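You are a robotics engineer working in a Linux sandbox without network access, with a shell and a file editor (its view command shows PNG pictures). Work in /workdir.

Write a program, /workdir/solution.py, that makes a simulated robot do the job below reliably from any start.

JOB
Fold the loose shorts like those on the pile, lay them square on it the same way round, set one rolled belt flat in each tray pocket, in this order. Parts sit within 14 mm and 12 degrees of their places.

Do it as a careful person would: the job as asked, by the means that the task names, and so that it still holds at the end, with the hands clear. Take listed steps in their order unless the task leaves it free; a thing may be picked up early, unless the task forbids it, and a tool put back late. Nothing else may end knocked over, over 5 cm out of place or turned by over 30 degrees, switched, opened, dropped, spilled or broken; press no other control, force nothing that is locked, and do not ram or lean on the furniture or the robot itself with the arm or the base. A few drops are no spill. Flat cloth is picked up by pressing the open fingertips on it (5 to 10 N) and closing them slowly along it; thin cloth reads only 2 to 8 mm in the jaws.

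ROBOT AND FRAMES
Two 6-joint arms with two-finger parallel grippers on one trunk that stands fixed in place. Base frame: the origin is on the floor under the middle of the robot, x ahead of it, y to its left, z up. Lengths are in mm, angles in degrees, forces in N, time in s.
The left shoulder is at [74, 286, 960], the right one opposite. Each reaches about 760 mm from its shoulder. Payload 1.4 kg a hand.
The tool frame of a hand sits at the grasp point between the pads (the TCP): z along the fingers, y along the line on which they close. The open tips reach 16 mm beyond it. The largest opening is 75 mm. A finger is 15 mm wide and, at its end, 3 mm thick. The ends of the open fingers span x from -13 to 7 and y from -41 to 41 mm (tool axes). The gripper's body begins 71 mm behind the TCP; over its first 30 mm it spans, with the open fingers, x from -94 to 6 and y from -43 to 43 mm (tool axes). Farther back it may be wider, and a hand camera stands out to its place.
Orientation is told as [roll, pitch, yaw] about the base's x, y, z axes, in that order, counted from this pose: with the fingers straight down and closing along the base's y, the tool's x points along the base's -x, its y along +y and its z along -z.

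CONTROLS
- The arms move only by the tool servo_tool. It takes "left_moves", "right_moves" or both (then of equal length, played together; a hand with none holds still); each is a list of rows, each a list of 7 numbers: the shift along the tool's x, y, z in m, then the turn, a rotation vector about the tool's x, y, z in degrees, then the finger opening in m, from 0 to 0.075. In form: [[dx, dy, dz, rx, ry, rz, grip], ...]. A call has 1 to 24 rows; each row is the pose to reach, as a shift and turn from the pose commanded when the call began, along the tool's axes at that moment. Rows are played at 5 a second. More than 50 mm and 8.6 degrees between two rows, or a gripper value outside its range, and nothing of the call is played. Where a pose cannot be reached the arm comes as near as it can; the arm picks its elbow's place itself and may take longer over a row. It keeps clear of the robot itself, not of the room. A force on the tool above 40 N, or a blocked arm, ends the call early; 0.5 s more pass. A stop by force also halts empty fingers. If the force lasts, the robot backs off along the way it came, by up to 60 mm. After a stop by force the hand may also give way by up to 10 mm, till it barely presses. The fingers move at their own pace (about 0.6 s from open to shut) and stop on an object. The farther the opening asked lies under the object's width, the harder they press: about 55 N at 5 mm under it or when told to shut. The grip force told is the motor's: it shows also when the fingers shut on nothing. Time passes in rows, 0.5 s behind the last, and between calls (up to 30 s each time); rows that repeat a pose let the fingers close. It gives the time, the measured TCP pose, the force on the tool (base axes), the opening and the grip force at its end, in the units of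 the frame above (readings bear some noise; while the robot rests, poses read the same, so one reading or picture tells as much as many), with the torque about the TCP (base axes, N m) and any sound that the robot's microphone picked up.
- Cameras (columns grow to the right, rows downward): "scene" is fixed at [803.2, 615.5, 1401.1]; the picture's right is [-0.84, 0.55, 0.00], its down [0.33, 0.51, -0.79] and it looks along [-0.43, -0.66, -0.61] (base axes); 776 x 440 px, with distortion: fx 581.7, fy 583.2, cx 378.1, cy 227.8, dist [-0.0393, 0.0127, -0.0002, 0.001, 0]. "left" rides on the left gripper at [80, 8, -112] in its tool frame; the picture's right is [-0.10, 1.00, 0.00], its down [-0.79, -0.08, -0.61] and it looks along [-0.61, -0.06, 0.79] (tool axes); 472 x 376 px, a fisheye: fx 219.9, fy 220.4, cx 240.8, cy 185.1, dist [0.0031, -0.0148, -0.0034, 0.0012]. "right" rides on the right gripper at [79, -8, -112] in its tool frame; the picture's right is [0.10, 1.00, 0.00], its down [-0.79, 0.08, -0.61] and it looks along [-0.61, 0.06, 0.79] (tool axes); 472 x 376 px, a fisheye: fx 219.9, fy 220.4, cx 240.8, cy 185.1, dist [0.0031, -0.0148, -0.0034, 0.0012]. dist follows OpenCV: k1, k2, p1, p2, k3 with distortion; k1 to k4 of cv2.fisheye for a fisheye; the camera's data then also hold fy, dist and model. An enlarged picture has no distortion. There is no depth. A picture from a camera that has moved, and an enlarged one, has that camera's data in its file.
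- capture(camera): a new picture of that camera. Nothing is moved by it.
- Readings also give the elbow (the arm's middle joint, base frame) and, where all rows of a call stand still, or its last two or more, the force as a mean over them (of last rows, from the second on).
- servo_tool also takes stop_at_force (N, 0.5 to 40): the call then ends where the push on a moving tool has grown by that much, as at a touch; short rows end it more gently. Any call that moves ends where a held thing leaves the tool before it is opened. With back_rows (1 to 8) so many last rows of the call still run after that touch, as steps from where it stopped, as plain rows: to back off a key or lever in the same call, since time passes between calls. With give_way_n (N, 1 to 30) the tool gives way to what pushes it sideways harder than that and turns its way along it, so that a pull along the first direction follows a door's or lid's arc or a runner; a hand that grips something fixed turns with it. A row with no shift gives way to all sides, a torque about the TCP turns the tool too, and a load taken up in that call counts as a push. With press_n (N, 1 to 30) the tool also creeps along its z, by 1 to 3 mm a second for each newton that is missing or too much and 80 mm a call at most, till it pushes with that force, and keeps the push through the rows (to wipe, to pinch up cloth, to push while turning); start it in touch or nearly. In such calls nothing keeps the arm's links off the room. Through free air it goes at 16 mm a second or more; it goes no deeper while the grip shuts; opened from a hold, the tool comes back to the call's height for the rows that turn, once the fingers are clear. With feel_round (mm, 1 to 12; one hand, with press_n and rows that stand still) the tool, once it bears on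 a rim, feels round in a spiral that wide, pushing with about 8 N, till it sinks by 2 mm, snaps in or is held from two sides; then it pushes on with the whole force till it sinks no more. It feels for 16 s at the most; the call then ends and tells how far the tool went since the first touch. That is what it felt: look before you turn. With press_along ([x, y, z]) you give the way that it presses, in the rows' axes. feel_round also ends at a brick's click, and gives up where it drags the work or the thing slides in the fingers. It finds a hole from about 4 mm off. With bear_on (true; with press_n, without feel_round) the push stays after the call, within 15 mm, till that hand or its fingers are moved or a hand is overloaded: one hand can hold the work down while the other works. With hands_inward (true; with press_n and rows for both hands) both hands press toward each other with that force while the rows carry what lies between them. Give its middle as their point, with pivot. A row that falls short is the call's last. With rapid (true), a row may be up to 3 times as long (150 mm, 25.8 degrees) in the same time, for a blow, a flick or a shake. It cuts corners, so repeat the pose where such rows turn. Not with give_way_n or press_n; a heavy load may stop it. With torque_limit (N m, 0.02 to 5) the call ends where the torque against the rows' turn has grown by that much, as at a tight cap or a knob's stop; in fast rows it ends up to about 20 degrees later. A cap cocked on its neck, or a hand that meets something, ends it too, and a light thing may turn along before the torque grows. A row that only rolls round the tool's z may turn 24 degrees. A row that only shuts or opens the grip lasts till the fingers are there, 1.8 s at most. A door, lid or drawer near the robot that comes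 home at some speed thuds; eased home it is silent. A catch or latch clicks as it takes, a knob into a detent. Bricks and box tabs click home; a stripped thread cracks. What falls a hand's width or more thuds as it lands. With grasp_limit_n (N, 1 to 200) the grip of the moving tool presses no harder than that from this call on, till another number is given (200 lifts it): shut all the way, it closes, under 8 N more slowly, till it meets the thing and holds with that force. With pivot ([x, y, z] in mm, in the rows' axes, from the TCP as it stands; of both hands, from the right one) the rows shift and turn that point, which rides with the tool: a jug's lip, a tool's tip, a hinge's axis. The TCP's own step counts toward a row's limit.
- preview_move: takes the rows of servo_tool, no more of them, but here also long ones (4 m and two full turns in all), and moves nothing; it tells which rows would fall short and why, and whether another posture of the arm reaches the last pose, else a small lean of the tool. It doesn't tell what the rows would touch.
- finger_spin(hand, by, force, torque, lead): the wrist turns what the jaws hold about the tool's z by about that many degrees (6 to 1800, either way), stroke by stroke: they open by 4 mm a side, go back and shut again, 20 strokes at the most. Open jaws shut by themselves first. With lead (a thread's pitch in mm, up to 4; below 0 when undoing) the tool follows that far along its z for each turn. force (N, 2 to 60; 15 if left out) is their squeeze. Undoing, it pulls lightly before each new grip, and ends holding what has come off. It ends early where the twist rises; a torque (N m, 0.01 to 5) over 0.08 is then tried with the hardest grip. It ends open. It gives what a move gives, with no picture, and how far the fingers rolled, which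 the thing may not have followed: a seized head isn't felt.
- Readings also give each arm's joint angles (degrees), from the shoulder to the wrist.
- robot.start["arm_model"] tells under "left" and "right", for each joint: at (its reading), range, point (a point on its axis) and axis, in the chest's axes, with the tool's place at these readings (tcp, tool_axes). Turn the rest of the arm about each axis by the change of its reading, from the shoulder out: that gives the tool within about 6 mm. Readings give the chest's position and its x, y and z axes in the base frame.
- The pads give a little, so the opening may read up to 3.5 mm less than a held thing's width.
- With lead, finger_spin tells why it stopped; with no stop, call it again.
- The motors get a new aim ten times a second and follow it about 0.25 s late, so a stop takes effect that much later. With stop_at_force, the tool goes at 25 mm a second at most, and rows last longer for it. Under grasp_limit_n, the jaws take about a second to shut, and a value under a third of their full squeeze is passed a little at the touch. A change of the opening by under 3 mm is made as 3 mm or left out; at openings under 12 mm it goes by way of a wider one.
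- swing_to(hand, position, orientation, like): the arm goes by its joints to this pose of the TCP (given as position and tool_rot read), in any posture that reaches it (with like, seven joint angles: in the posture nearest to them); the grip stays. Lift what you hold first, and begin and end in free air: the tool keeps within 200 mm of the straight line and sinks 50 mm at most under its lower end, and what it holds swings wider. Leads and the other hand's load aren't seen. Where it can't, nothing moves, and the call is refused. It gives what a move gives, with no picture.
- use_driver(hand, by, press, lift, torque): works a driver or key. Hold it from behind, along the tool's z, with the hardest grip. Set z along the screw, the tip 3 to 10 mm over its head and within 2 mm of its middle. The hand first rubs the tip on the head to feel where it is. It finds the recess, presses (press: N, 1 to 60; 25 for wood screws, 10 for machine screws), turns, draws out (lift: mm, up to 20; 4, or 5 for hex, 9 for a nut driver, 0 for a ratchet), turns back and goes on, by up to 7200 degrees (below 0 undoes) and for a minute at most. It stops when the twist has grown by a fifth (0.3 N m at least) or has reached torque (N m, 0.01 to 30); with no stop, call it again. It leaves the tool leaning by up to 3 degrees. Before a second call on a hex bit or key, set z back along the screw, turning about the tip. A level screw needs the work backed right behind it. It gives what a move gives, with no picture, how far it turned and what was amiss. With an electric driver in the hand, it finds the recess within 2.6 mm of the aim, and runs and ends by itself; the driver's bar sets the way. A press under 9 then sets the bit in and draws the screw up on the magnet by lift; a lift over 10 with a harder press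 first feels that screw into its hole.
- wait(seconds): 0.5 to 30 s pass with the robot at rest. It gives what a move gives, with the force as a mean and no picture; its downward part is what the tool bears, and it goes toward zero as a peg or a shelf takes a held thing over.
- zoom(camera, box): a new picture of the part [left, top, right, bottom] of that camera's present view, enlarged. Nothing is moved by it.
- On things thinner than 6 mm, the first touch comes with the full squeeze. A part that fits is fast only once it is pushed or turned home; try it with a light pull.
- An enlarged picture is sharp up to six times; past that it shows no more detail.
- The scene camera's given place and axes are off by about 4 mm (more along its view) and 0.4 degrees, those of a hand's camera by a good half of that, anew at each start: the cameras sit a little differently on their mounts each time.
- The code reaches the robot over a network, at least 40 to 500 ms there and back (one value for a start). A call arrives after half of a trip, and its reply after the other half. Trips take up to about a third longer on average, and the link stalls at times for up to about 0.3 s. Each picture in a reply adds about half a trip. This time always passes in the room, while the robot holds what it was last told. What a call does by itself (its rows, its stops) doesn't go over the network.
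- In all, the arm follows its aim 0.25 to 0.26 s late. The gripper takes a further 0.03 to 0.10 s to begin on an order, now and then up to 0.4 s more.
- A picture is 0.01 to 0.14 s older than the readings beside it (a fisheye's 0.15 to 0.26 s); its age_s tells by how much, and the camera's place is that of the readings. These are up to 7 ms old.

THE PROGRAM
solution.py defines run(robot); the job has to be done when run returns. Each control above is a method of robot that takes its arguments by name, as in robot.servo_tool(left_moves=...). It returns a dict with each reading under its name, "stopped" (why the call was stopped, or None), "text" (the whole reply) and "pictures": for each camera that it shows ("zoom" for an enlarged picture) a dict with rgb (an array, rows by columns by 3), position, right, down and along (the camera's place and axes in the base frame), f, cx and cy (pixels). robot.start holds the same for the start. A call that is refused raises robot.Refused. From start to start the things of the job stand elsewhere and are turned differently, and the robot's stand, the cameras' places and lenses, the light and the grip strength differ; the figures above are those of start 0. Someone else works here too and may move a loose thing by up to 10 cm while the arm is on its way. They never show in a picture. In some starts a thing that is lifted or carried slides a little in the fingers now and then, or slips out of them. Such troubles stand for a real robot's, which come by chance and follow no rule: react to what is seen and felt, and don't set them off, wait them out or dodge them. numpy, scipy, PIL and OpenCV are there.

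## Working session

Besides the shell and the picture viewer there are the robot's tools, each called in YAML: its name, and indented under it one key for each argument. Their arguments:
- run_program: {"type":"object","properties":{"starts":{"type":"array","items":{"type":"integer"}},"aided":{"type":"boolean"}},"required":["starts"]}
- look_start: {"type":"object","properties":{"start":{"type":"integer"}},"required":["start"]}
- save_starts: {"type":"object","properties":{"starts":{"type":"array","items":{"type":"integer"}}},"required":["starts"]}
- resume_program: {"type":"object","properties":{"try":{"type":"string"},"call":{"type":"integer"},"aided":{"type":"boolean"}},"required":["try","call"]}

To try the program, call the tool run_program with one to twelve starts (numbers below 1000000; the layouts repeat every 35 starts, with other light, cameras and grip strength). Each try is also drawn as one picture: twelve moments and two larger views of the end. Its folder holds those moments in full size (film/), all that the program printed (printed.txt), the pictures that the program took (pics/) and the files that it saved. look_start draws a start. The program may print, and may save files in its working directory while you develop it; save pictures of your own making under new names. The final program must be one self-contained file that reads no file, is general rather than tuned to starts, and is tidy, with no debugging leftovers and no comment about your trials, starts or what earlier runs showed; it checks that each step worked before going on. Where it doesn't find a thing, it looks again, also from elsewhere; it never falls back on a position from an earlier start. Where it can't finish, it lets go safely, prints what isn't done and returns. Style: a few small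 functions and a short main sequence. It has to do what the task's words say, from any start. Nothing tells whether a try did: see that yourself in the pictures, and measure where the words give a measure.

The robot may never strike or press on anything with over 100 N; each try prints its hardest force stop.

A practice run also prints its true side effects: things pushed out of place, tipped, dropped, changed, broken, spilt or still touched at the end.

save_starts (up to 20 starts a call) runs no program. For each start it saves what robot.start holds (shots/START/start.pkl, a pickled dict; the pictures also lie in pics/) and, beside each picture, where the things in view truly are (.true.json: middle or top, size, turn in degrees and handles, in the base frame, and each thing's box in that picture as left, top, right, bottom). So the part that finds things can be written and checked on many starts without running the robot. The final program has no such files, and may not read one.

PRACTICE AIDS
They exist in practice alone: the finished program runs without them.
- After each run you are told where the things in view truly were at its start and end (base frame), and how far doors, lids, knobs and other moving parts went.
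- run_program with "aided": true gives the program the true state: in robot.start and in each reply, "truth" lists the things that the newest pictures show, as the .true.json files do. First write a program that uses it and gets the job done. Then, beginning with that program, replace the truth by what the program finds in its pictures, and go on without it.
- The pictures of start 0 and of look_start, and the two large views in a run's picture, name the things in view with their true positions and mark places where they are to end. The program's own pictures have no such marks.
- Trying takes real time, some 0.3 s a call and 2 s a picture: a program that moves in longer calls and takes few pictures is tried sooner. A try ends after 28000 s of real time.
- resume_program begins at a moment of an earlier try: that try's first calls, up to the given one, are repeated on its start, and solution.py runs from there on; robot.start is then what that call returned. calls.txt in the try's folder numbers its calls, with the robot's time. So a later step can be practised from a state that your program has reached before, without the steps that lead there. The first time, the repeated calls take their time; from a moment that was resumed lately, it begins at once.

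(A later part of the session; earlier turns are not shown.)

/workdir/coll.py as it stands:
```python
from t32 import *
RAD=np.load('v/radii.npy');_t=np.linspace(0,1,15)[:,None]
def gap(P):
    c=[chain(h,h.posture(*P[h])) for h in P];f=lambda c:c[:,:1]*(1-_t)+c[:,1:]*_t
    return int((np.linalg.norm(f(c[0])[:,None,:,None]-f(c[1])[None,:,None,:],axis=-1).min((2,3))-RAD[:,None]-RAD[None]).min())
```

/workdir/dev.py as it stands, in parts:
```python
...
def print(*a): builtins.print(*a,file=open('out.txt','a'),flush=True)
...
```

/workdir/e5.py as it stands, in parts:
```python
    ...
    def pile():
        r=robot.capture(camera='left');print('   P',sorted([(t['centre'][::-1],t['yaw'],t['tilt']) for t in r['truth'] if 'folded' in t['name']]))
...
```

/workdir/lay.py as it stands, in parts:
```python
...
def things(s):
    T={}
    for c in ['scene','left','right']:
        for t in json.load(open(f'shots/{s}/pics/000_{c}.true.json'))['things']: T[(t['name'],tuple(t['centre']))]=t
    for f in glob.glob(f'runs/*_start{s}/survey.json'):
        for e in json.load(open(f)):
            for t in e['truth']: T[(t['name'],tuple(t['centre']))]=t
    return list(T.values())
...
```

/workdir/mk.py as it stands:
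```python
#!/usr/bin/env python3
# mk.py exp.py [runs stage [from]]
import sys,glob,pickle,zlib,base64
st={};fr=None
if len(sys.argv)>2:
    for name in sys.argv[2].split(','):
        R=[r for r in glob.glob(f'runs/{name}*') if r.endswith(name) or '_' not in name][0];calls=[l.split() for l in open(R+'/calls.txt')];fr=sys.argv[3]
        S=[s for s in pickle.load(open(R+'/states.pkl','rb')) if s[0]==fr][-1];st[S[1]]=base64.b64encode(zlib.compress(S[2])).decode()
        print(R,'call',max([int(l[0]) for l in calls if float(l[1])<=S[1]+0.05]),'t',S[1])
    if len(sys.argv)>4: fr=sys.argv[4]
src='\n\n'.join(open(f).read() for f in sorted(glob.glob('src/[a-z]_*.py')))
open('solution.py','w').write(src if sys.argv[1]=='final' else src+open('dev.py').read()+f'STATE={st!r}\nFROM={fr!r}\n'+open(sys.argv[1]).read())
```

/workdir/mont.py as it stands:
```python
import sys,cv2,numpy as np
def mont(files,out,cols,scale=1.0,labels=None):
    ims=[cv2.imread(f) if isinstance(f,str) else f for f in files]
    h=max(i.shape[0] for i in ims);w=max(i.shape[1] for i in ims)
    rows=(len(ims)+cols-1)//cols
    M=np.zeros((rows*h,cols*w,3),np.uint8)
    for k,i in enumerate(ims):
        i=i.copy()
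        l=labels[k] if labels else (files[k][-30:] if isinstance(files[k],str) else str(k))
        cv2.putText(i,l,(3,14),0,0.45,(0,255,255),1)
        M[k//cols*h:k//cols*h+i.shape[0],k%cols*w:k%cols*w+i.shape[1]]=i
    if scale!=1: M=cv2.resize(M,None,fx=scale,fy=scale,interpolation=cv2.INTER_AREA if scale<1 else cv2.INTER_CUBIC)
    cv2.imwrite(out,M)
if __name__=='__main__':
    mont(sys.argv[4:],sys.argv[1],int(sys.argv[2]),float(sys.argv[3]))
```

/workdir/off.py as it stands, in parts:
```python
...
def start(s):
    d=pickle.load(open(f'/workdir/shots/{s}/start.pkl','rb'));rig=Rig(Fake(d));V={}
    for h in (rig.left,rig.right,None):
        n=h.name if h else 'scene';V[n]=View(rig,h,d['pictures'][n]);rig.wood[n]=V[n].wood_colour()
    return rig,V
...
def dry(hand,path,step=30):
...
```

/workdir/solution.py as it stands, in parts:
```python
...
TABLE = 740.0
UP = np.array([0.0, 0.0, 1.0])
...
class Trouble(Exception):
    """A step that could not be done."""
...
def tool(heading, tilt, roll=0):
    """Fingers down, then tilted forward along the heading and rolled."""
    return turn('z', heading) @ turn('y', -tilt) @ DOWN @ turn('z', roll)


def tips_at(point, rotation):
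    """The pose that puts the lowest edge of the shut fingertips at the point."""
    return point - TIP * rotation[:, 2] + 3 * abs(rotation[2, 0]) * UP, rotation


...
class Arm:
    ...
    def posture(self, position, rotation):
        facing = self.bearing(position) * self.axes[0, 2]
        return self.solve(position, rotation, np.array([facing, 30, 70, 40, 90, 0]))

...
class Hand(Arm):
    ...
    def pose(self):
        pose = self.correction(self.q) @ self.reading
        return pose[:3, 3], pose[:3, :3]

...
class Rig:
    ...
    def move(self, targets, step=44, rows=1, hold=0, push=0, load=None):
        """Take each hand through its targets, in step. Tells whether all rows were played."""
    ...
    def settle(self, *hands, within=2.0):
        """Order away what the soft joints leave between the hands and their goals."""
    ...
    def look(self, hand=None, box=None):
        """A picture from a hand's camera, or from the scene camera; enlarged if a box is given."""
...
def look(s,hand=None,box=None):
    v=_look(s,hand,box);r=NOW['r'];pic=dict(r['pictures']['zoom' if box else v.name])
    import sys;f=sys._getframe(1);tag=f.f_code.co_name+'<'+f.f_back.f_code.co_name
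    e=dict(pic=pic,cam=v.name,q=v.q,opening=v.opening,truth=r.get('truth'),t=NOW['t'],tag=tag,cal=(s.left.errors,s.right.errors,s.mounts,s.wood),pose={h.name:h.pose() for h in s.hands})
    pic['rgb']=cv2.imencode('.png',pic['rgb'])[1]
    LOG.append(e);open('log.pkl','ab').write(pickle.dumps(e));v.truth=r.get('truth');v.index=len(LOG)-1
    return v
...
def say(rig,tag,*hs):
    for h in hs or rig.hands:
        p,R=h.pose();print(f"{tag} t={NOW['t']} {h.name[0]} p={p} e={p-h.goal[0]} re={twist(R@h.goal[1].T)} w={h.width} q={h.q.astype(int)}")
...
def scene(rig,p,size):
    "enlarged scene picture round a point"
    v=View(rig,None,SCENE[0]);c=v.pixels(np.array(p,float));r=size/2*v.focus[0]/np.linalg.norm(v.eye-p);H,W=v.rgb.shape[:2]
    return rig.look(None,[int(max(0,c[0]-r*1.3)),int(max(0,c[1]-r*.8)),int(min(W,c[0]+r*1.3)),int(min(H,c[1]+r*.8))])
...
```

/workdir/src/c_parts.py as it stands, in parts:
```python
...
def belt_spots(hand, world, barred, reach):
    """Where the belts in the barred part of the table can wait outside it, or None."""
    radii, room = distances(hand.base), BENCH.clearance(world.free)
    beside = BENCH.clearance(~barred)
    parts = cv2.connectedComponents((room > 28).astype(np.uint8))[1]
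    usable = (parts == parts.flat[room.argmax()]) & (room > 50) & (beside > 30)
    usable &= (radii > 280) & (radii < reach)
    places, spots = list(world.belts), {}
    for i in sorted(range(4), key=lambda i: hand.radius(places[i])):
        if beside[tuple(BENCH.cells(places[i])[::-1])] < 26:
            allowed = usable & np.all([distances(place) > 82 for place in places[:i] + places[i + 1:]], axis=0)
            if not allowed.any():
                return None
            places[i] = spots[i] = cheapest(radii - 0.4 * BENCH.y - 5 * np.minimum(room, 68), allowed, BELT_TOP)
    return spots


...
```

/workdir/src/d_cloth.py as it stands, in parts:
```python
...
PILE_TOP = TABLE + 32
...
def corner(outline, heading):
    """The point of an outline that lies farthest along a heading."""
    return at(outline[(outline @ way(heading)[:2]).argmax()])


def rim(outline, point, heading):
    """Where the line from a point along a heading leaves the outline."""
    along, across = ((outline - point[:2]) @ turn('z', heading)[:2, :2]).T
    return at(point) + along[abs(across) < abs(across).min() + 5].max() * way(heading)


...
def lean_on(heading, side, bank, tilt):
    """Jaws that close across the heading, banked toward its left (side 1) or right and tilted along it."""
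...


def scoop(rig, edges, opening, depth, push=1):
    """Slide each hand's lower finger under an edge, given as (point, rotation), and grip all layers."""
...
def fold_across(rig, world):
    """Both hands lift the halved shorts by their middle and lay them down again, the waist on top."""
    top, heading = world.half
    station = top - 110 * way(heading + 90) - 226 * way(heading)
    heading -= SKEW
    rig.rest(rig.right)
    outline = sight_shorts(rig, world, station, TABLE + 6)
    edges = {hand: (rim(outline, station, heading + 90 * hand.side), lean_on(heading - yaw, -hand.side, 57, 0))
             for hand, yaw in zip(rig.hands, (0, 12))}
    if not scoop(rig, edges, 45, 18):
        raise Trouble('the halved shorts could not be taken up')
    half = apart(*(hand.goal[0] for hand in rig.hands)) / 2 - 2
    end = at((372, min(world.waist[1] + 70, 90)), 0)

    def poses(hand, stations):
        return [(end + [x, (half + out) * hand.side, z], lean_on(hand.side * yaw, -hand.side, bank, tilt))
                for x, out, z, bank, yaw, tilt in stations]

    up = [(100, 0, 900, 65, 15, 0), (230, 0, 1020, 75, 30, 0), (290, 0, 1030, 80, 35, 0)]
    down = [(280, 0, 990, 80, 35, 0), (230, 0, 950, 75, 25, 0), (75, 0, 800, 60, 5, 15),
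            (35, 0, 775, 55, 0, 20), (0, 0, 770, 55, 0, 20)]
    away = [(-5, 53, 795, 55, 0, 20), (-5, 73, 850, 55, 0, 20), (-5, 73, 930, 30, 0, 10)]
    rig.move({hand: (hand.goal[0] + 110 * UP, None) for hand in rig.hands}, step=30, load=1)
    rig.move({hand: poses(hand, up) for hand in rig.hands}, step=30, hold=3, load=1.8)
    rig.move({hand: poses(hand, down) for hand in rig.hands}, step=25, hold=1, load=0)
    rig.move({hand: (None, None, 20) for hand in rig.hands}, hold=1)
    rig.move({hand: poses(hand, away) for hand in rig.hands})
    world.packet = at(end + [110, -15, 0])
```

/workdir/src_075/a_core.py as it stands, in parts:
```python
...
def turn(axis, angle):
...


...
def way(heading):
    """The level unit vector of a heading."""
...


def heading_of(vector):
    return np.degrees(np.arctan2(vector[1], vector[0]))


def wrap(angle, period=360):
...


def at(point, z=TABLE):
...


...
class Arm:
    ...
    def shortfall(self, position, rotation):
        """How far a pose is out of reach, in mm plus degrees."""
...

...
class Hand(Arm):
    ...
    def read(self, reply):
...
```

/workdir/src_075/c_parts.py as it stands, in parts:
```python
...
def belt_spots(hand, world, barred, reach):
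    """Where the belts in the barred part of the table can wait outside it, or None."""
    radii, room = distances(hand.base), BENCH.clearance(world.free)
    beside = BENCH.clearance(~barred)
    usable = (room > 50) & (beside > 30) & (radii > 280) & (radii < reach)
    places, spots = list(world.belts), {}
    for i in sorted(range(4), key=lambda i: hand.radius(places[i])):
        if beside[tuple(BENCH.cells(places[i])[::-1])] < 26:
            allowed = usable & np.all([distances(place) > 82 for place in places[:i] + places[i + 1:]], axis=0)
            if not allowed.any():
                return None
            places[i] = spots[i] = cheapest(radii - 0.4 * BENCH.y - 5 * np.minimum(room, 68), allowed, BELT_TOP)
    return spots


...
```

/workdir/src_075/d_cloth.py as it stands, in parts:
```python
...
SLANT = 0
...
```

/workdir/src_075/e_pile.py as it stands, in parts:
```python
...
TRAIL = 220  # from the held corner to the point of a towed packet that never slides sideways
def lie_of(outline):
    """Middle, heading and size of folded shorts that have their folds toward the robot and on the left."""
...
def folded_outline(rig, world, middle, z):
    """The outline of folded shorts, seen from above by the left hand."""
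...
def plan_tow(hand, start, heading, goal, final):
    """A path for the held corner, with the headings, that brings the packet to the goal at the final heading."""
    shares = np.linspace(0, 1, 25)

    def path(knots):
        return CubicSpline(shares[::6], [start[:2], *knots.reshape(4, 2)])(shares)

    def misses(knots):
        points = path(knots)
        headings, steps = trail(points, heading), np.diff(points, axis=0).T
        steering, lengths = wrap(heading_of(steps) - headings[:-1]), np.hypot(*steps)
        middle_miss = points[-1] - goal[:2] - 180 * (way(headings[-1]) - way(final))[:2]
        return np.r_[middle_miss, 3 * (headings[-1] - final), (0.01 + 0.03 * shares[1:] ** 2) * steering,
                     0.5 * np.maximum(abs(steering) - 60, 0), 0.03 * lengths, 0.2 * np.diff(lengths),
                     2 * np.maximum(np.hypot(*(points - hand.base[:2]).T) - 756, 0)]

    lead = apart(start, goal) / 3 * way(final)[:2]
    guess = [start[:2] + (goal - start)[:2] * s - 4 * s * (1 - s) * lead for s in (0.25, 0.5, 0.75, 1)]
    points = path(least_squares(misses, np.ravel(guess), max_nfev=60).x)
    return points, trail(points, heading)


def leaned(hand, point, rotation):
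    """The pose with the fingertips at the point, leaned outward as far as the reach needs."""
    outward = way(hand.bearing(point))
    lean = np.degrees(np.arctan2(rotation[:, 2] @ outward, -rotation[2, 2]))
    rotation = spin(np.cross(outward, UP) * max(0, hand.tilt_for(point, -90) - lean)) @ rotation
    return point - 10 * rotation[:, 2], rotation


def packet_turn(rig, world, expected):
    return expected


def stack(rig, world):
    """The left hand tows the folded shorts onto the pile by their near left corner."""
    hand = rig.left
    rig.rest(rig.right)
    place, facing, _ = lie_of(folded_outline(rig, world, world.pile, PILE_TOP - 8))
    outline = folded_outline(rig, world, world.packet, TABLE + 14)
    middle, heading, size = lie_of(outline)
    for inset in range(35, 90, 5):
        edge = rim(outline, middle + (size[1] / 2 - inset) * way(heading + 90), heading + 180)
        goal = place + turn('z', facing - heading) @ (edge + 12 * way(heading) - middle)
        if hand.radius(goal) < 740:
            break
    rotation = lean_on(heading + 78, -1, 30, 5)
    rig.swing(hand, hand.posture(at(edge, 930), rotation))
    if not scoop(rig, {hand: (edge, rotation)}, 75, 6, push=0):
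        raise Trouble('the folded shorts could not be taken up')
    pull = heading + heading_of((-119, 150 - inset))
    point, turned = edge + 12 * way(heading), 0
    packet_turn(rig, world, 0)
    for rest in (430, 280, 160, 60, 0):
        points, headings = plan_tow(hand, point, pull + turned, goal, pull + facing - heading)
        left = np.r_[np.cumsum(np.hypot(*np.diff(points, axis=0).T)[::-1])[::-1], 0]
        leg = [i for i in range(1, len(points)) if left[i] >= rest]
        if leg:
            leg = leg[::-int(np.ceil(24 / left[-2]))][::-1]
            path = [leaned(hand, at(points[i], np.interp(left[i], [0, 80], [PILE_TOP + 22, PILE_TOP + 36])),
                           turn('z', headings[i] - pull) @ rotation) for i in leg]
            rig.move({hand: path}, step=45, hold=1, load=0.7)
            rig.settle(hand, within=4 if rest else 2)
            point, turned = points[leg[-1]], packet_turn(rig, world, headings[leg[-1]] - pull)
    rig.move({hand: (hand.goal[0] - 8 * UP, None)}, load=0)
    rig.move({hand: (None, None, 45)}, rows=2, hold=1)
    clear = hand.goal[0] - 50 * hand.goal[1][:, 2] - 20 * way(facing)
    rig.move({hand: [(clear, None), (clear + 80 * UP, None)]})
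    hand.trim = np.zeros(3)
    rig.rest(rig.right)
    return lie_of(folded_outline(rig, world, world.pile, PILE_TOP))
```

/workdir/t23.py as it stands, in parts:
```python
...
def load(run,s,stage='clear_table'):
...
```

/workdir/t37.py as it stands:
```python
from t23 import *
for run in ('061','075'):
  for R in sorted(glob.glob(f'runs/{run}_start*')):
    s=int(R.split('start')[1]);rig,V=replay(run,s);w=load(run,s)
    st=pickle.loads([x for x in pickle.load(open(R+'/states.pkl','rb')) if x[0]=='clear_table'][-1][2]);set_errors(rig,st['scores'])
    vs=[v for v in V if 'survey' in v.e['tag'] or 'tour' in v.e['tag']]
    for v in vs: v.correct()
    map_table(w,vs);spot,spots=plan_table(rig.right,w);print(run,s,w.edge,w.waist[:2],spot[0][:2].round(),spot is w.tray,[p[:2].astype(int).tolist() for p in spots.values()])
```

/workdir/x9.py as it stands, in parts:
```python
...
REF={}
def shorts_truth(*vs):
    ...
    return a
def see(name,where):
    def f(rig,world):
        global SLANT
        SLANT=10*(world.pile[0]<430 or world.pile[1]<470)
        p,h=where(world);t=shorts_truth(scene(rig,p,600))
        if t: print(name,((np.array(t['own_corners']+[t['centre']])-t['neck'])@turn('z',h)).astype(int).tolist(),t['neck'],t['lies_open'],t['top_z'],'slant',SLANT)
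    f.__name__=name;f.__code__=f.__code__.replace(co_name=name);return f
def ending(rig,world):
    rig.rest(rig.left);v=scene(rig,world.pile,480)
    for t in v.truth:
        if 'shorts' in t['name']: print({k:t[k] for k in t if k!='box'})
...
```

View /workdir/v/a.png

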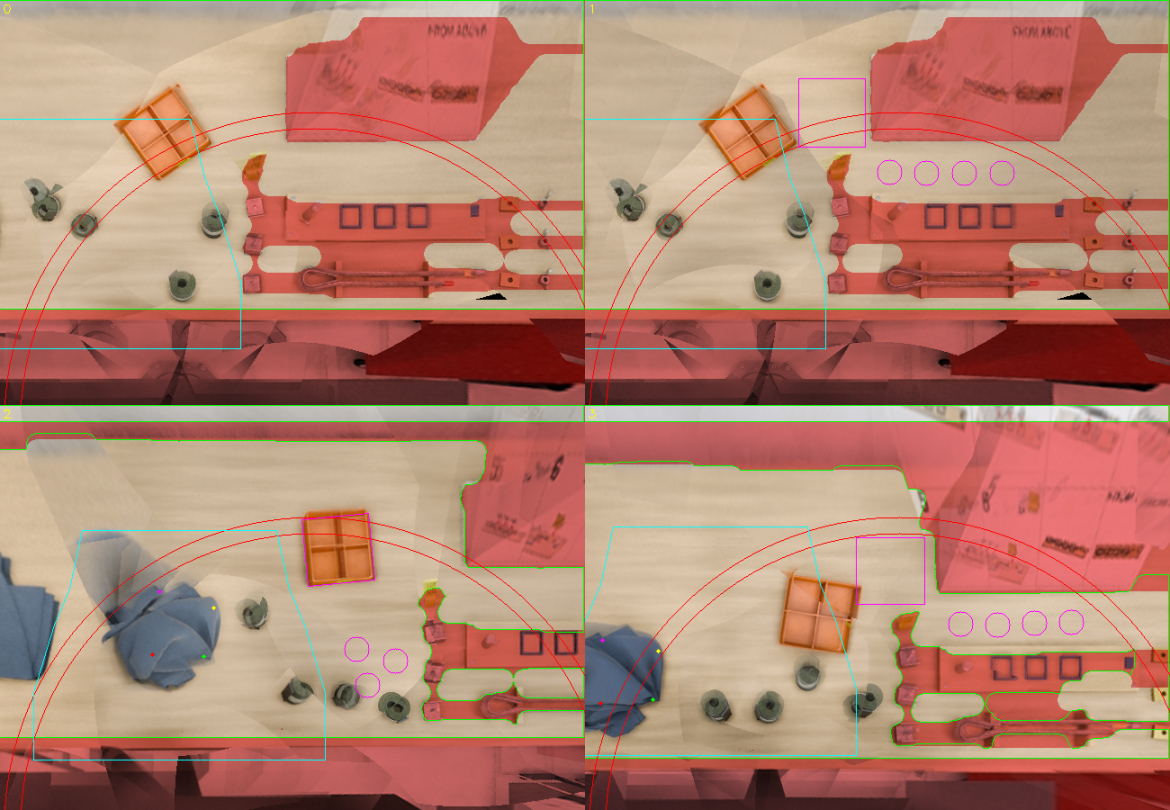

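```bash
cd /workdir && python - <<'E'
def sub(f,a,b):
    s=open(f).read();assert a in s,(f,a);open(f,'w').write(s.replace(a,b))
c='src/c_parts.py'
sub(c,"""    parts = cv2.connectedComponents((room > 28).astype(np.uint8))[1]
    usable = (parts == parts.flat[room.argmax()]) & (room > 50) & (beside > 30)
    usable &= (radii > 280) & (radii < reach)""","    usable = (room > 50) & (beside > 30) & (radii > 280) & (radii < reach)")
e='src/e_pile.py'
s=open(e).read();i=s.index('def leaned');j=s.index('def packet_turn')
s=s[:i]+'''def flat_grip(hand, point, heading):
    """The pose with flat jaws at the point, the fingers as near to the heading as the reach allows."""
    radius, bearing = hand.radius(point), hand.bearing(point)
    swing = np.interp(radius, [480, 600, 700, 750], [60, 45, 25, 8])
    bank = np.interp(radius, [340, 480, 600, 700, 750], [35, 50, 62, 70, 76])
    rotation = lean_on(bearing + np.clip(heading - bearing, -swing, swing) + 90 * FLIP, -FLIP, bank, 0)
    return point - 10 * rotation[:, 2], rotation
FLIP = 1


'''+s[j:]
s=s.replace("(goal - start)[:2] * s","(goal[:2] - start[:2]) * s").replace("- 756, 0)","- 748, 0)")
open(e,'w').write(s)
E
python t37.py | tail -4; cat > t28.py <<'E'
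from off import *
import off
rig,V=start(30);h=rig.left
P={5:(532,429,-3,0),0:(502,572,-5,100),12:(556,660,2,120),2:(391,665,5,120),9:(446,727,-23,120),18:(412,791,23,120),31:(490,774,-10,150),30:(507,856,-2,190),14:(414,927,8,200),13:(626,642,0,120),6:(487,877,-20,150),4:(494,837,22,150)}
im=np.full((900,1300,3),255,np.uint8)
for off.FLIP in (1,-1):
 for s,(x,y,U,yc) in P.items():
    u=0;end=at((372,min(yc+70,90)));K=end-28*way(u)+132*way(u+90);mid=K+140*way(u)-152*way(u+90);place=at((x,y))
    for inset in range(40,95,5):
        edge=K-inset*way(u+90);goal=place+turn('z',U-u)@(edge+12*way(u)-mid)
        if h.radius(goal)<735: break
    pull=u+heading_of((-88,150-inset))
    p,H=plan_tow(h,edge+12*way(u),pull,goal,pull+U-u)
    st=np.diff(p,axis=0).T;steer=wrap(heading_of(st)-H[:-1])
    path=[flat_grip(h,at(p[i],808),H[i]-pull+35) for i in range(25)]
    tw=[round(heading_of(path[i][1][:,2])-(H[i]-pull+35)) for i in range(0,25,6)]
    d=dry(h,path)
    print(s,'in',inset,'len',int(np.hypot(*st).sum()),'miss',(p[-1]-goal[:2]).round(),round(H[-1]-pull-U+u),'rot',int((H-pull).min()),'steer',steer[::4].astype(int),'xmax',int(p[:,0].max()),'tw',tw,d[:2],np.array(d[2])[::12,3:].tolist())
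E
python t28.py
```

```text
075 2 156.0 [699. 120.] [ 576. -310.] False [[344, -302], [428, -284], [470, -472], [632, -186]]
075 30 290.0 [704.25 190.  ] [ 748. -150.] False [[616, -278], [614, -360], [614, -444], [614, -528]]
075 5 238.0 [690.   0.] [ 677. -353.] True [[376, -418], [456, -394], [430, -480]]
075 9 192.0 [699. 120.] [ 630. -280.] False [[512, -436], [510, -518], [514, -600], [516, -682]]
5 in 40 len 731 miss [0. 2.] 0 rot -78 steer [-65 -63 -51  21  61  61] xmax 662 tw [0, 0, 4, 0, 0] (22, 12) [[-10, 106, 115], [5, 40, 51], [-25, 80, 80]]
0 in 40 len 718 miss [0. 0.] 0 rot -61 steer [-59 -58 -36   8  37  48] xmax 591 tw [0, 0, 0, 0, 0] (23, 9) [[-10, 105, 115], [0, 45, 48], [-22, 63, 68]]
12 in 40 len 880 miss [0. 0.] 0 rot -71 steer [-58 -57 -32  14  41  51] xmax 676 tw [0, 0, 15, 15, 0] (21, 8) [[-10, 105, 115], [-2, 43, 60], [-30, 67, 77]]
2 in 40 len 767 miss [0. 0.] 0 rot -49 steer [-60 -49 -22  13  32  37] xmax 518 tw [0, 0, 0, 0, 0] (18, 7) [[-10, 105, 115], [-5, 51, 50], [-16, 58, 61]]
9 in 40 len 739 miss [0. 0.] 0 rot -43 steer [-60 -37 -15   3  14  16] xmax 475 tw [0, 0, 0, 0, 16] (23, 7) [[-10, 105, 115], [-2, 51, 47], [-8, 48, 67]]
18 in 40 len 1005 miss [0. 0.] 0 rot -61 steer [-60 -47 -16  22  38  45] xmax 613 tw [0, 0, 10, 7, 0] (22, 9) [[-10, 105, 115], [0, 42, 57], [-31, 70, 78]]
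31 in 40 len 855 miss [0. 0.] 0 rot -56 steer [-60 -47 -22   8  25  30] xmax 572 tw [0, 0, 0, 11, 9] (23, 7) [[-10, 105, 115], [6, 41, 45], [-12, 53, 73]]
30 in 55 len 1024 miss [0. 0.] 0 rot -69 steer [-60 -51 -22  15  33  36] xmax 657 tw [0, 0, 22, 37, 17] (24, 10) [[-10, 105, 115], [-6, 46, 64], [-20, 68, 83]]
14 in 60 len 1126 miss [-0. -0.] 0 rot -68 steer [-60 -46 -16  20  36  33] xmax 644 tw [0, 0, 29, 37, 16] (24, 10) [[-10, 106, 115], [-9, 49, 69], [-20, 68, 83]]
13 in 40 len 945 miss [0. 0.] 0 rot -83 steer [-60 -59 -35  15  48  56] xmax 756 tw [0, 0, 36, 37, 0] (19, 11) [[-10, 105, 115], [-13, 55, 75], [-32, 72, 81]]
6 in 90 len 1046 miss [-4. -4.] 1 rot -80 steer [-59 -54 -27  10  34  34] xmax 645 tw [-5, 0, 34, 48, 40] (26, 11) [[-10, 107, 115], [-4, 44, 61], [-20, 75, 86]]
4 in 40 len 1121 miss [-0.  0.] 0 rot -74 steer [-59 -53 -20  30  39  40] xmax 712 tw [0, 0, 33, 28, 0] (20, 12) [[-10, 105, 115], [-13, 56, 76], [-32, 75, 83]]
5 in 40 len 731 miss [0. 2.] 0 rot -78 steer [-65 -63 -51  21  61  61] xmax 662 tw [0, 0, 4, 0, 0] (7, 12) [[26, 124, -13], [-25, 45, -115], [-27, 92, -87]]
0 in 40 len 718 miss [0. 0.] 0 rot -61 steer [-59 -58 -36   8  37  48] xmax 591 tw [0, 0, 0, 0, 0] (7, 8) [[22, 123, -16], [-27, 51, -115], [-32, 72, -103]]
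12 in 40 len 880 miss [0. 0.] 0 rot -71 steer [-58 -57 -32  14  41  51] xmax 676 tw [0, 0, 15, 15, 0] (8, 9) [[22, 123, -16], [-23, 49, -114], [-38, 76, -97]]
2 in 40 len 767 miss [0. 0.] 0 rot -49 steer [-60 -49 -22  13  32  37] xmax 518 tw [0, 0, 0, 0, 0] (5, 13) [[22, 123, -16], [-26, 58, -115], [-29, 65, -110]]
9 in 40 len 739 miss [0. 0.] 0 rot -43 steer [-60 -37 -15   3  14  16] xmax 475 tw [0, 0, 0, 0, 16] (10, 7) [[22, 123, -16], [-25, 59, -115], [-27, 54, -107]]
18 in 40 len 1005 miss [0. 0.] 0 rot -61 steer [-60 -47 -16  22  38  45] xmax 613 tw [0, 0, 10, 7, 0] (9, 9) [[22, 123, -16], [-23, 47, -115], [-38, 80, -95]]
31 in 40 len 855 miss [0. 0.] 0 rot -56 steer [-60 -47 -22   8  25  30] xmax 572 tw [0, 0, 0, 11, 9] (9, 7) [[22, 123, -16], [-27, 47, -115], [-29, 60, -102]]
30 in 55 len 1024 miss [0. 0.] 0 rot -69 steer [-60 -51 -22  15  33  36] xmax 657 tw [0, 0, 22, 37, 17] (11, 9) [[25, 124, -13], [-25, 51, -110], [-31, 76, -93]]
14 in 60 len 1126 miss [-0. -0.] 0 rot -68 steer [-60 -46 -16  20  36  33] xmax 644 tw [0, 0, 29, 37, 16] (12, 10) [[26, 124, -13], [-28, 55, -106], [-31, 76, -93]]
13 in 40 len 945 miss [0. 0.] 0 rot -83 steer [-60 -59 -35  15  48  56] xmax 756 tw [0, 0, 36, 37, 0] (9, 11) [[22, 123, -16], [-29, 62, -101], [-37, 81, -94]]
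6 in 90 len 1046 miss [-4. -4.] 1 rot -80 steer [-59 -54 -27  10  34  34] xmax 645 tw [-5, 0, 34, 48, 40] (18, 10) [[27, 124, -13], [-24, 50, -113], [-28, 83, -91]]
4 in 40 len 1121 miss [-0.  0.] 0 rot -74 steer [-59 -53 -20  30  39  40] xmax 712 tw [0, 0, 33, 28, 0] (9, 10) [[22, 123, -16], [-29, 63, -100], [-36, 84, -92]]
```

```bash
cd /workdir && cat > t39.py <<'E'
from off import *
import coll
P={}
for s in range(35):
    for f in glob.glob(f'shots/{s}/pics/*.true.json'):
        d=json.load(open(f));d=d if isinstance(d,list) else d.get('things',d)
        for t in d:
            if t['name']=='folded work shorts' and t['centre'][2]>760: P[s]=(*t['centre'][:2],t['yaw']+90)
print(len(P),{s:tuple(map(int,P[s])) for s in sorted(P)});pickle.dump(P,open('v/piles.pkl','wb'))
rig,V=start(30)
for x,y in product((372,400,420),(70,120,170,220)):
    end=at((x,y),0);half=128
    def poses(hand, stations):
        return [(end + [x, (half + out) * hand.side, z], lean_on(hand.side * yaw, -hand.side, bank, tilt)) for x, out, z, bank, yaw, tilt in stations]
    S=[(100, 0, 900, 65, 15, 0), (230, 0, 1020, 75, 30, 0), (290, 0, 1030, 80, 35, 0),(280, 0, 990, 80, 35, 0), (230, 0, 950, 75, 25, 0), (75, 0, 800, 60, 5, 15),(35, 0, 775, 55, 0, 20), (0, 0, 770, 55, 0, 20),(-5, 53, 795, 55, 0, 20), (-5, 73, 850, 55, 0, 20), (-5, 73, 930, 30, 0, 10)]
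    print(x,y,*[[int(h.shortfall(*p)) for p in poses(h,S)] for h in rig.hands],min(coll.gap({coll.H[h.name]:poses(h,S)[i] for h in rig.hands}) for i in range(len(S))))
E
python t39.py
```

```text
0 {}
372 70 [0, 0, 0, 0, 0, 0, 0, 0, 0, 0, 0] [0, 0, 0, 0, 0, 0, 0, 0, 0, 0, 0] 195
372 120 [0, 0, 0, 0, 0, 0, 0, 0, 0, 0, 0] [0, 0, 0, 0, 0, 0, 0, 0, 0, 0, 0] 195
372 170 [0, 0, 0, 0, 0, 0, 0, 0, 0, 0, 0] [0, 0, 0, 0, 0, 0, 0, 0, 0, 0, 0] 195
372 220 [0, 0, 1, 0, 2, 0, 0, 0, 0, 0, 0] [0, 0, 0, 0, 0, 0, 0, 0, 0, 0, 0] 195
400 70 [0, 0, 0, 0, 0, 0, 0, 0, 0, 0, 0] [0, 0, 0, 0, 0, 0, 0, 0, 0, 0, 0] 195
400 120 [0, 0, 0, 0, 0, 0, 0, 0, 0, 0, 0] [0, 0, 0, 0, 0, 0, 0, 0, 0, 0, 0] 195
400 170 [0, 0, 2, 0, 1, 0, 0, 0, 0, 0, 0] [0, 0, 3, 0, 0, 0, 0, 0, 0, 0, 0] 195
400 220 [1, 3, 6, 3, 5, 0, 0, 0, 0, 0, 0] [0, 0, 10, 3, 0, 0, 0, 0, 0, 0, 0] 195
420 70 [0, 0, 2, 0, 0, 0, 0, 0, 0, 0, 0] [0, 0, 2, 0, 0, 0, 0, 0, 0, 0, 0] 195
420 120 [0, 0, 4, 0, 0, 0, 0, 0, 0, 0, 0] [0, 0, 5, 0, 0, 0, 0, 0, 0, 0, 0] 195
420 170 [0, 2, 7, 3, 3, 0, 0, 0, 0, 0, 0] [0, 0, 10, 4, 0, 0, 0, 0, 0, 0, 0] 195
420 220 [3, 6, 12, 7, 8, 0, 0, 0, 0, 0, 0] [0, 2, 20, 12, 2, 0, 0, 0, 0, 0, 0] 195
```

```bash
cd /workdir && ls shots/3 shots/3/pics; python - <<'E'
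import json,glob,pickle
P={}
for s in range(35):
    for f in glob.glob(f'shots/{s}/**/*.true.json',recursive=True):
        d=json.load(open(f))
        if s==3: print(f,str(d)[:300])
E
cat lay.py | head -20
```

```text
shots/3:
pics
start.pkl

shots/3/pics:
000_left.json
000_left.png
000_left.true.json
000_right.json
000_right.png
000_right.true.json
000_scene.json
000_scene.png
000_scene.true.json
shots/3/pics/000_scene.true.json {'time_s': 0.0, 'things': [{'name': 'blue work shorts', 'centre': [500.0, 282.0, 773.0], 'corners': [[496.0, 413.0, 741.0], [375.0, 302.0, 779.0], [498.0, 156.0, 745.0], [631.0, 271.0, 749.0]], 'top_z': 855.0, 'own_corners': [[452.0, 279.0, 741.0], [494.0, 173.0, 741.0], [601.0, 194.0, 747.0], [587.
shots/3/pics/000_right.true.json {'time_s': 0.0, 'things': [{'name': 'blue work shorts', 'centre': [500.0, 282.0, 773.0], 'corners': [[496.0, 413.0, 741.0], [375.0, 302.0, 779.0], [498.0, 156.0, 745.0], [631.0, 271.0, 749.0]], 'top_z': 855.0, 'own_corners': [[452.0, 279.0, 741.0], [494.0, 173.0, 741.0], [601.0, 194.0, 747.0], [587.
shots/3/pics/000_left.true.json {'time_s': 0.0, 'things': [{'name': 'blue work shorts', 'centre': [500.0, 282.0, 773.0], 'corners': [[496.0, 413.0, 741.0], [375.0, 302.0, 779.0], [498.0, 156.0, 745.0], [631.0, 271.0, 749.0]], 'top_z': 855.0, 'own_corners': [[452.0, 279.0, 741.0], [494.0, 173.0, 741.0], [601.0, 194.0, 747.0], [587.
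import json,glob,pickle,numpy as np,cv2
def things(s):
    T={}
    for c in ['scene','left','right']:
        for t in json.load(open(f'shots/{s}/pics/000_{c}.true.json'))['things']: T[(t['name'],tuple(t['centre']))]=t
    for f in glob.glob(f'runs/*_start{s}/survey.json'):
        for e in json.load(open(f)):
            for t in e['truth']: T[(t['name'],tuple(t['centre']))]=t
    return list(T.values())
def rect(c,size,yaw):
    a=np.radians(yaw);R=np.array([[np.cos(a),-np.sin(a)],[np.sin(a),np.cos(a)]])
    return np.array(c[:2])+(np.array([[1,1],[1,-1],[-1,-1],[-1,1]])*np.array(size[:2])/2)@R.T
if __name__=='__main__':
    from mont import mont
    ims=[];k=0.21
    for s in range(35):
        T=things(s);im=np.full((int(1000*k),int(1850*k),3),60,np.uint8)
        P=lambda p:np.round(np.stack([(1200-np.asarray(p)[...,1])*k,(1000-np.asarray(p)[...,0])*k],-1)).astype(np.int32)
        cl=sorted([t['centre'] for t in T if t['name']=='clip body'])
        if cl:
```

```bash
cd /workdir && python - <<'E'
from lay import *
import re
P={}
for s in range(35):
    for t in things(s):
        if t['name']=='folded work shorts' and t['centre'][2]>760: P[s]=(*t['centre'][:2],t['yaw']+90)
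print(len(P),{s:tuple(map(int,P[s])) for s in sorted(P)});pickle.dump(P,open('v/piles.pkl','wb'))
E
ls runs | grep -c .; ls runs/*/survey.json | wc -l
```

```text
12 {0: (502, 572, -5), 2: (391, 665, 5), 4: (494, 837, 6), 6: (487, 877, 1), 9: (446, 727, -23), 13: (626, 642, -1), 14: (414, 927, 8), 18: (412, 791, 23), 27: (488, 839, -2), 30: (507, 856, -2), 31: (490, 774, -10), 34: (449, 880, 1)}
136
12
```

```bash
cd /workdir && python - <<'E'
def sub(f,a,b):
    s=open(f).read();assert a in s,(f,a);open(f,'w').write(s.replace(a,b))
d='src/d_cloth.py'
sub(d,"end = at((372, min(world.waist[1] + 70, 90)), 0)","end = at((390, np.clip(world.pile[1] - 540, world.waist[1] - 30, 150) if world.waist[1] < 180 else 150), 0)")
e='src/e_pile.py'
sub(e,"np.clip(heading - bearing, -swing, swing) + 90 * FLIP, -FLIP, bank, 0)","np.clip(heading - bearing, -swing, 26) + 90, -1, bank, 0)")
sub(e,"FLIP = 1\n","")
s=open(e).read();i=s.index('def stack')
s=s[:i]+'''def stack(rig, world):
    """The left hand tows the folded shorts onto the pile by their near left corner."""
    hand = rig.left
    rig.rest(rig.right)
    place, facing, _ = lie_of(folded_outline(rig, world, world.pile, PILE_TOP - 8))
    outline = folded_outline(rig, world, world.packet, TABLE + 14)
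    middle, heading, size = lie_of(outline)
    for inset in range(45, 95, 5):
        edge = rim(outline, middle + (size[1] / 2 - inset) * way(heading + 90), heading + 180)
        goal = place + turn('z', facing - heading) @ (edge + 12 * way(heading) - middle)
        if hand.radius(goal) < 740:
            break
    rotation = flat_grip(hand, edge, heading + 35)[1]
    rig.swing(hand, hand.posture(at(edge, 930), rotation))
    if not scoop(rig, {hand: (edge, rotation)}, 70, 8, push=0):
        raise Trouble('the folded shorts could not be taken up')
    pull, fingers = heading + heading_of((-88, 150 - inset)), heading_of(rotation[:, 2])
    point, turned = edge + 12 * way(heading), 0
    packet_turn(rig, world, 0, point, pull)
    for rest in (430, 280, 160, 60, 0):
        points, headings = plan_tow(hand, point, pull + turned, goal, pull + facing - heading)
        left = np.r_[np.cumsum(np.hypot(*np.diff(points, axis=0).T)[::-1])[::-1], 0]
        leg = [i for i in range(1, len(points)) if left[i] >= rest]
        if leg:
            leg = leg[::-int(np.ceil(24 / left[-2]))][::-1]
            path = [flat_grip(hand, at(points[i], np.interp(left[i], [0, 80], [PILE_TOP + 26, PILE_TOP + 38])),
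                              fingers + headings[i] - pull) for i in leg]
            rig.move({hand: path}, step=45, hold=1, load=0.7)
            rig.settle(hand, within=4 if rest else 2)
            point = at(points[leg[-1]])
            turned = packet_turn(rig, world, headings[leg[-1]] - pull, point, pull)
    rig.move({hand: (hand.goal[0] - 6 * UP, None)}, load=0)
    rig.move({hand: (None, None, 28)}, rows=2, hold=1)
    clear = hand.goal[0] - 45 * hand.goal[1][:, 2] - 25 * way(facing)
    rig.move({hand: [(clear, None), (clear + 80 * UP, None)]})
    hand.trim = np.zeros(3)
    rig.rest(rig.right)
    return lie_of(folded_outline(rig, world, world.pile, PILE_TOP))
'''
s=s.replace("def packet_turn(rig, world, expected):","def packet_turn(rig, world, expected, point, pull):")
open(e,'w').write(s)
x='x9.py'
s=open(x).read();i=s.index('def packet_turn');j=s.index('def see(')
s=s[:i]+'''def packet_turn(rig,world,expected,point,pull):
    g=rig.left.pose()[0]+10*rig.left.pose()[1][:,2];vs=[rig.look(rig.left)]
    if rig.left.bearing(g)>15:
        p=at((400,np.clip(world.pile[1]-640,-130,170)),1130)
        R=next(R for R in (tool(heading_of(world.pile-p)-8,t) for t in range(30,91,6)) if rig.right.shortfall(p,R)<8)
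        rig.move({rig.right:(p,R)},hold=1);vs.append(rig.look(rig.right))
    try: vs.append(scene(rig,g+[90,-130,-40],520))
    except Exception: pass
    t=shorts_truth(*vs);P=np.array(t['own_corners']+[t['neck']])@[1,1j,0]
    REF.setdefault('P',P);REF.setdefault('T',(point-TRAIL*way(pull))@[1,1j,0]);REF.setdefault('g',point@[1,1j,0])
    Q=REF['P'];r=((P-P.mean())*(Q-Q.mean()).conj()).sum();r/=abs(r);T=(REF['T']-Q.mean())*r+P.mean()
    a=wrap(np.degrees(np.angle(point@[1,1j,0]-T))-pull);slip=(point@[1,1j,0]-P.mean())/r+Q.mean()-REF['g']
    print('turn',round(expected,1),round(a,1),'rigid',round(np.degrees(np.angle(r)),1),'rms',round(abs((P-P.mean())/r-Q+Q.mean()).mean()),'grip',g,'off',np.round(slip),'w',rig.left.width);say(rig,'',rig.left)
    return a
'''+s[j:]
s=s.replace("        global SLANT\n        SLANT=10*(world.pile[0]<430 or world.pile[1]<470)\n","").replace(",'slant',SLANT",",((np.array(t['corners'])-t['neck'])@turn('z',h))[:,:2].astype(int).tolist()")
s=s.replace("rig.rest(rig.left);v=scene(rig,world.pile,480)\n    for t in v.truth:","v=rig.look(rig.left);rig.rest(rig.left)\n    try: scene(rig,world.pile,480)\n    except Exception: pass\n    for t in v.truth:")
open(x,'w').write(s)
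E
./mk.py x9.py && python -c "exec(open('solution.py').read())" && cat > t40.py <<'E'
from off import *
rig,V=start(30);h=rig.left
# replanning stability of the tow with a perfect model
P=pickle.load(open('v/piles.pkl','rb'));P[5]=(532,429,-3)
for s,(x,y,U) in P.items():
    u=0;end=at((390,np.clip(y-540,-30,150)));K=end-28*way(u)+132*way(u+90);mid=K+140*way(u)-152*way(u+90);place=at((x,y))
    for inset in range(45,95,5):
        edge=K-inset*way(u+90);goal=place+turn('z',U-u)@(edge+12*way(u)-mid)
        if h.radius(goal)<740: break
    pull=u+heading_of((-88,150-inset));R=flat_grip(h,edge,35)[1];f=heading_of(R[:,2]);point,turned=edge+12*way(u),0;path=[];o=[]
    for rest in (430,280,160,60,0):
        points,H=plan_tow(h,point,pull+turned,goal,pull+U-u)
        left = np.r_[np.cumsum(np.hypot(*np.diff(points, axis=0).T)[::-1])[::-1], 0]
        leg = [i for i in range(1, len(points)) if left[i] >= rest]
        if leg:
            leg = leg[::-int(np.ceil(24 / left[-2]))][::-1];path+=[flat_grip(h,at(points[i],805),f+H[i]-pull) for i in leg];point,turned=at(points[leg[-1]]),H[leg[-1]]-pull;o.append((*point[:2].astype(int).tolist(),int(turned),int(heading_of(path[-1][1][:,2])-f-turned)))
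    print(s,inset,int(f),o,dry(h,path)[:2],round(h.shortfall(*tips_at(edge,R))))
E
python t40.py
```

```text
0 45 -4 [(568, 359, -58, 13), (608, 515, -53, 33), (533, 610, -32, 21), (438, 652, -11, 4), (383, 689, -5, 3)] (0, 8) 0
2 45 9 [(512, 457, -47, 0), (500, 623, -38, 13), (410, 700, -19, 4), (311, 732, -1, 0), (254, 760, 4, 0)] (0, 12) 0
4 45 14 [(639, 638, -60, 45), (605, 812, -40, 60), (521, 873, -21, 45), (417, 902, 0, 21), (355, 930, 5, 18)] (0, 10) 0
6 50 13 [(648, 684, -59, 54), (603, 810, -41, 61), (513, 893, -21, 51), (413, 947, -5, 41), (357, 976, 0, 40)] (0, 10) 0
9 45 14 [(457, 454, -37, 0), (480, 601, -42, 8), (445, 726, -33, 19), (395, 816, -25, 26), (369, 875, -23, 36)] (0, 11) 0
13 45 5 [(739, 463, -83, 66), (737, 616, -59, 70), (655, 714, -35, 47), (564, 743, -13, 18), (499, 751, -1, 2)] (0, 11) 0
14 55 12 [(618, 728, -54, 56), (531, 880, -30, 60), (426, 948, -11, 50), (330, 985, 2, 41), (273, 1005, 7, 40)] (0, 10) 0
18 45 14 [(609, 650, -55, 39), (533, 813, -29, 37), (426, 848, -6, 15), (316, 832, 16, 0), (252, 839, 22, 0)] (0, 10) 0
27 45 14 [(606, 628, -57, 36), (593, 780, -44, 53), (510, 865, -24, 44), (418, 912, -7, 31), (363, 950, -2, 33)] (0, 8) 0
30 50 13 [(648, 630, -63, 49), (623, 789, -45, 64), (524, 879, -22, 50), (432, 928, -6, 38), (382, 962, -2, 40)] (0, 11) 0
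31 45 14 [(563, 529, -55, 15), (577, 694, -47, 36), (514, 791, -31, 33), (425, 858, -14, 25), (382, 901, -10, 29)] (0, 7) 0
34 45 14 [(582, 664, -53, 36), (561, 816, -41, 54), (475, 901, -21, 48), (370, 950, -3, 35), (319, 984, 0, 40)] (0, 8) 0
5 45 -12 [(581, 268, -61, 16), (649, 399, -61, 38), (562, 494, -34, 15), (473, 523, -14, 0), (409, 542, -3, 0)] (0, 9) 0
```

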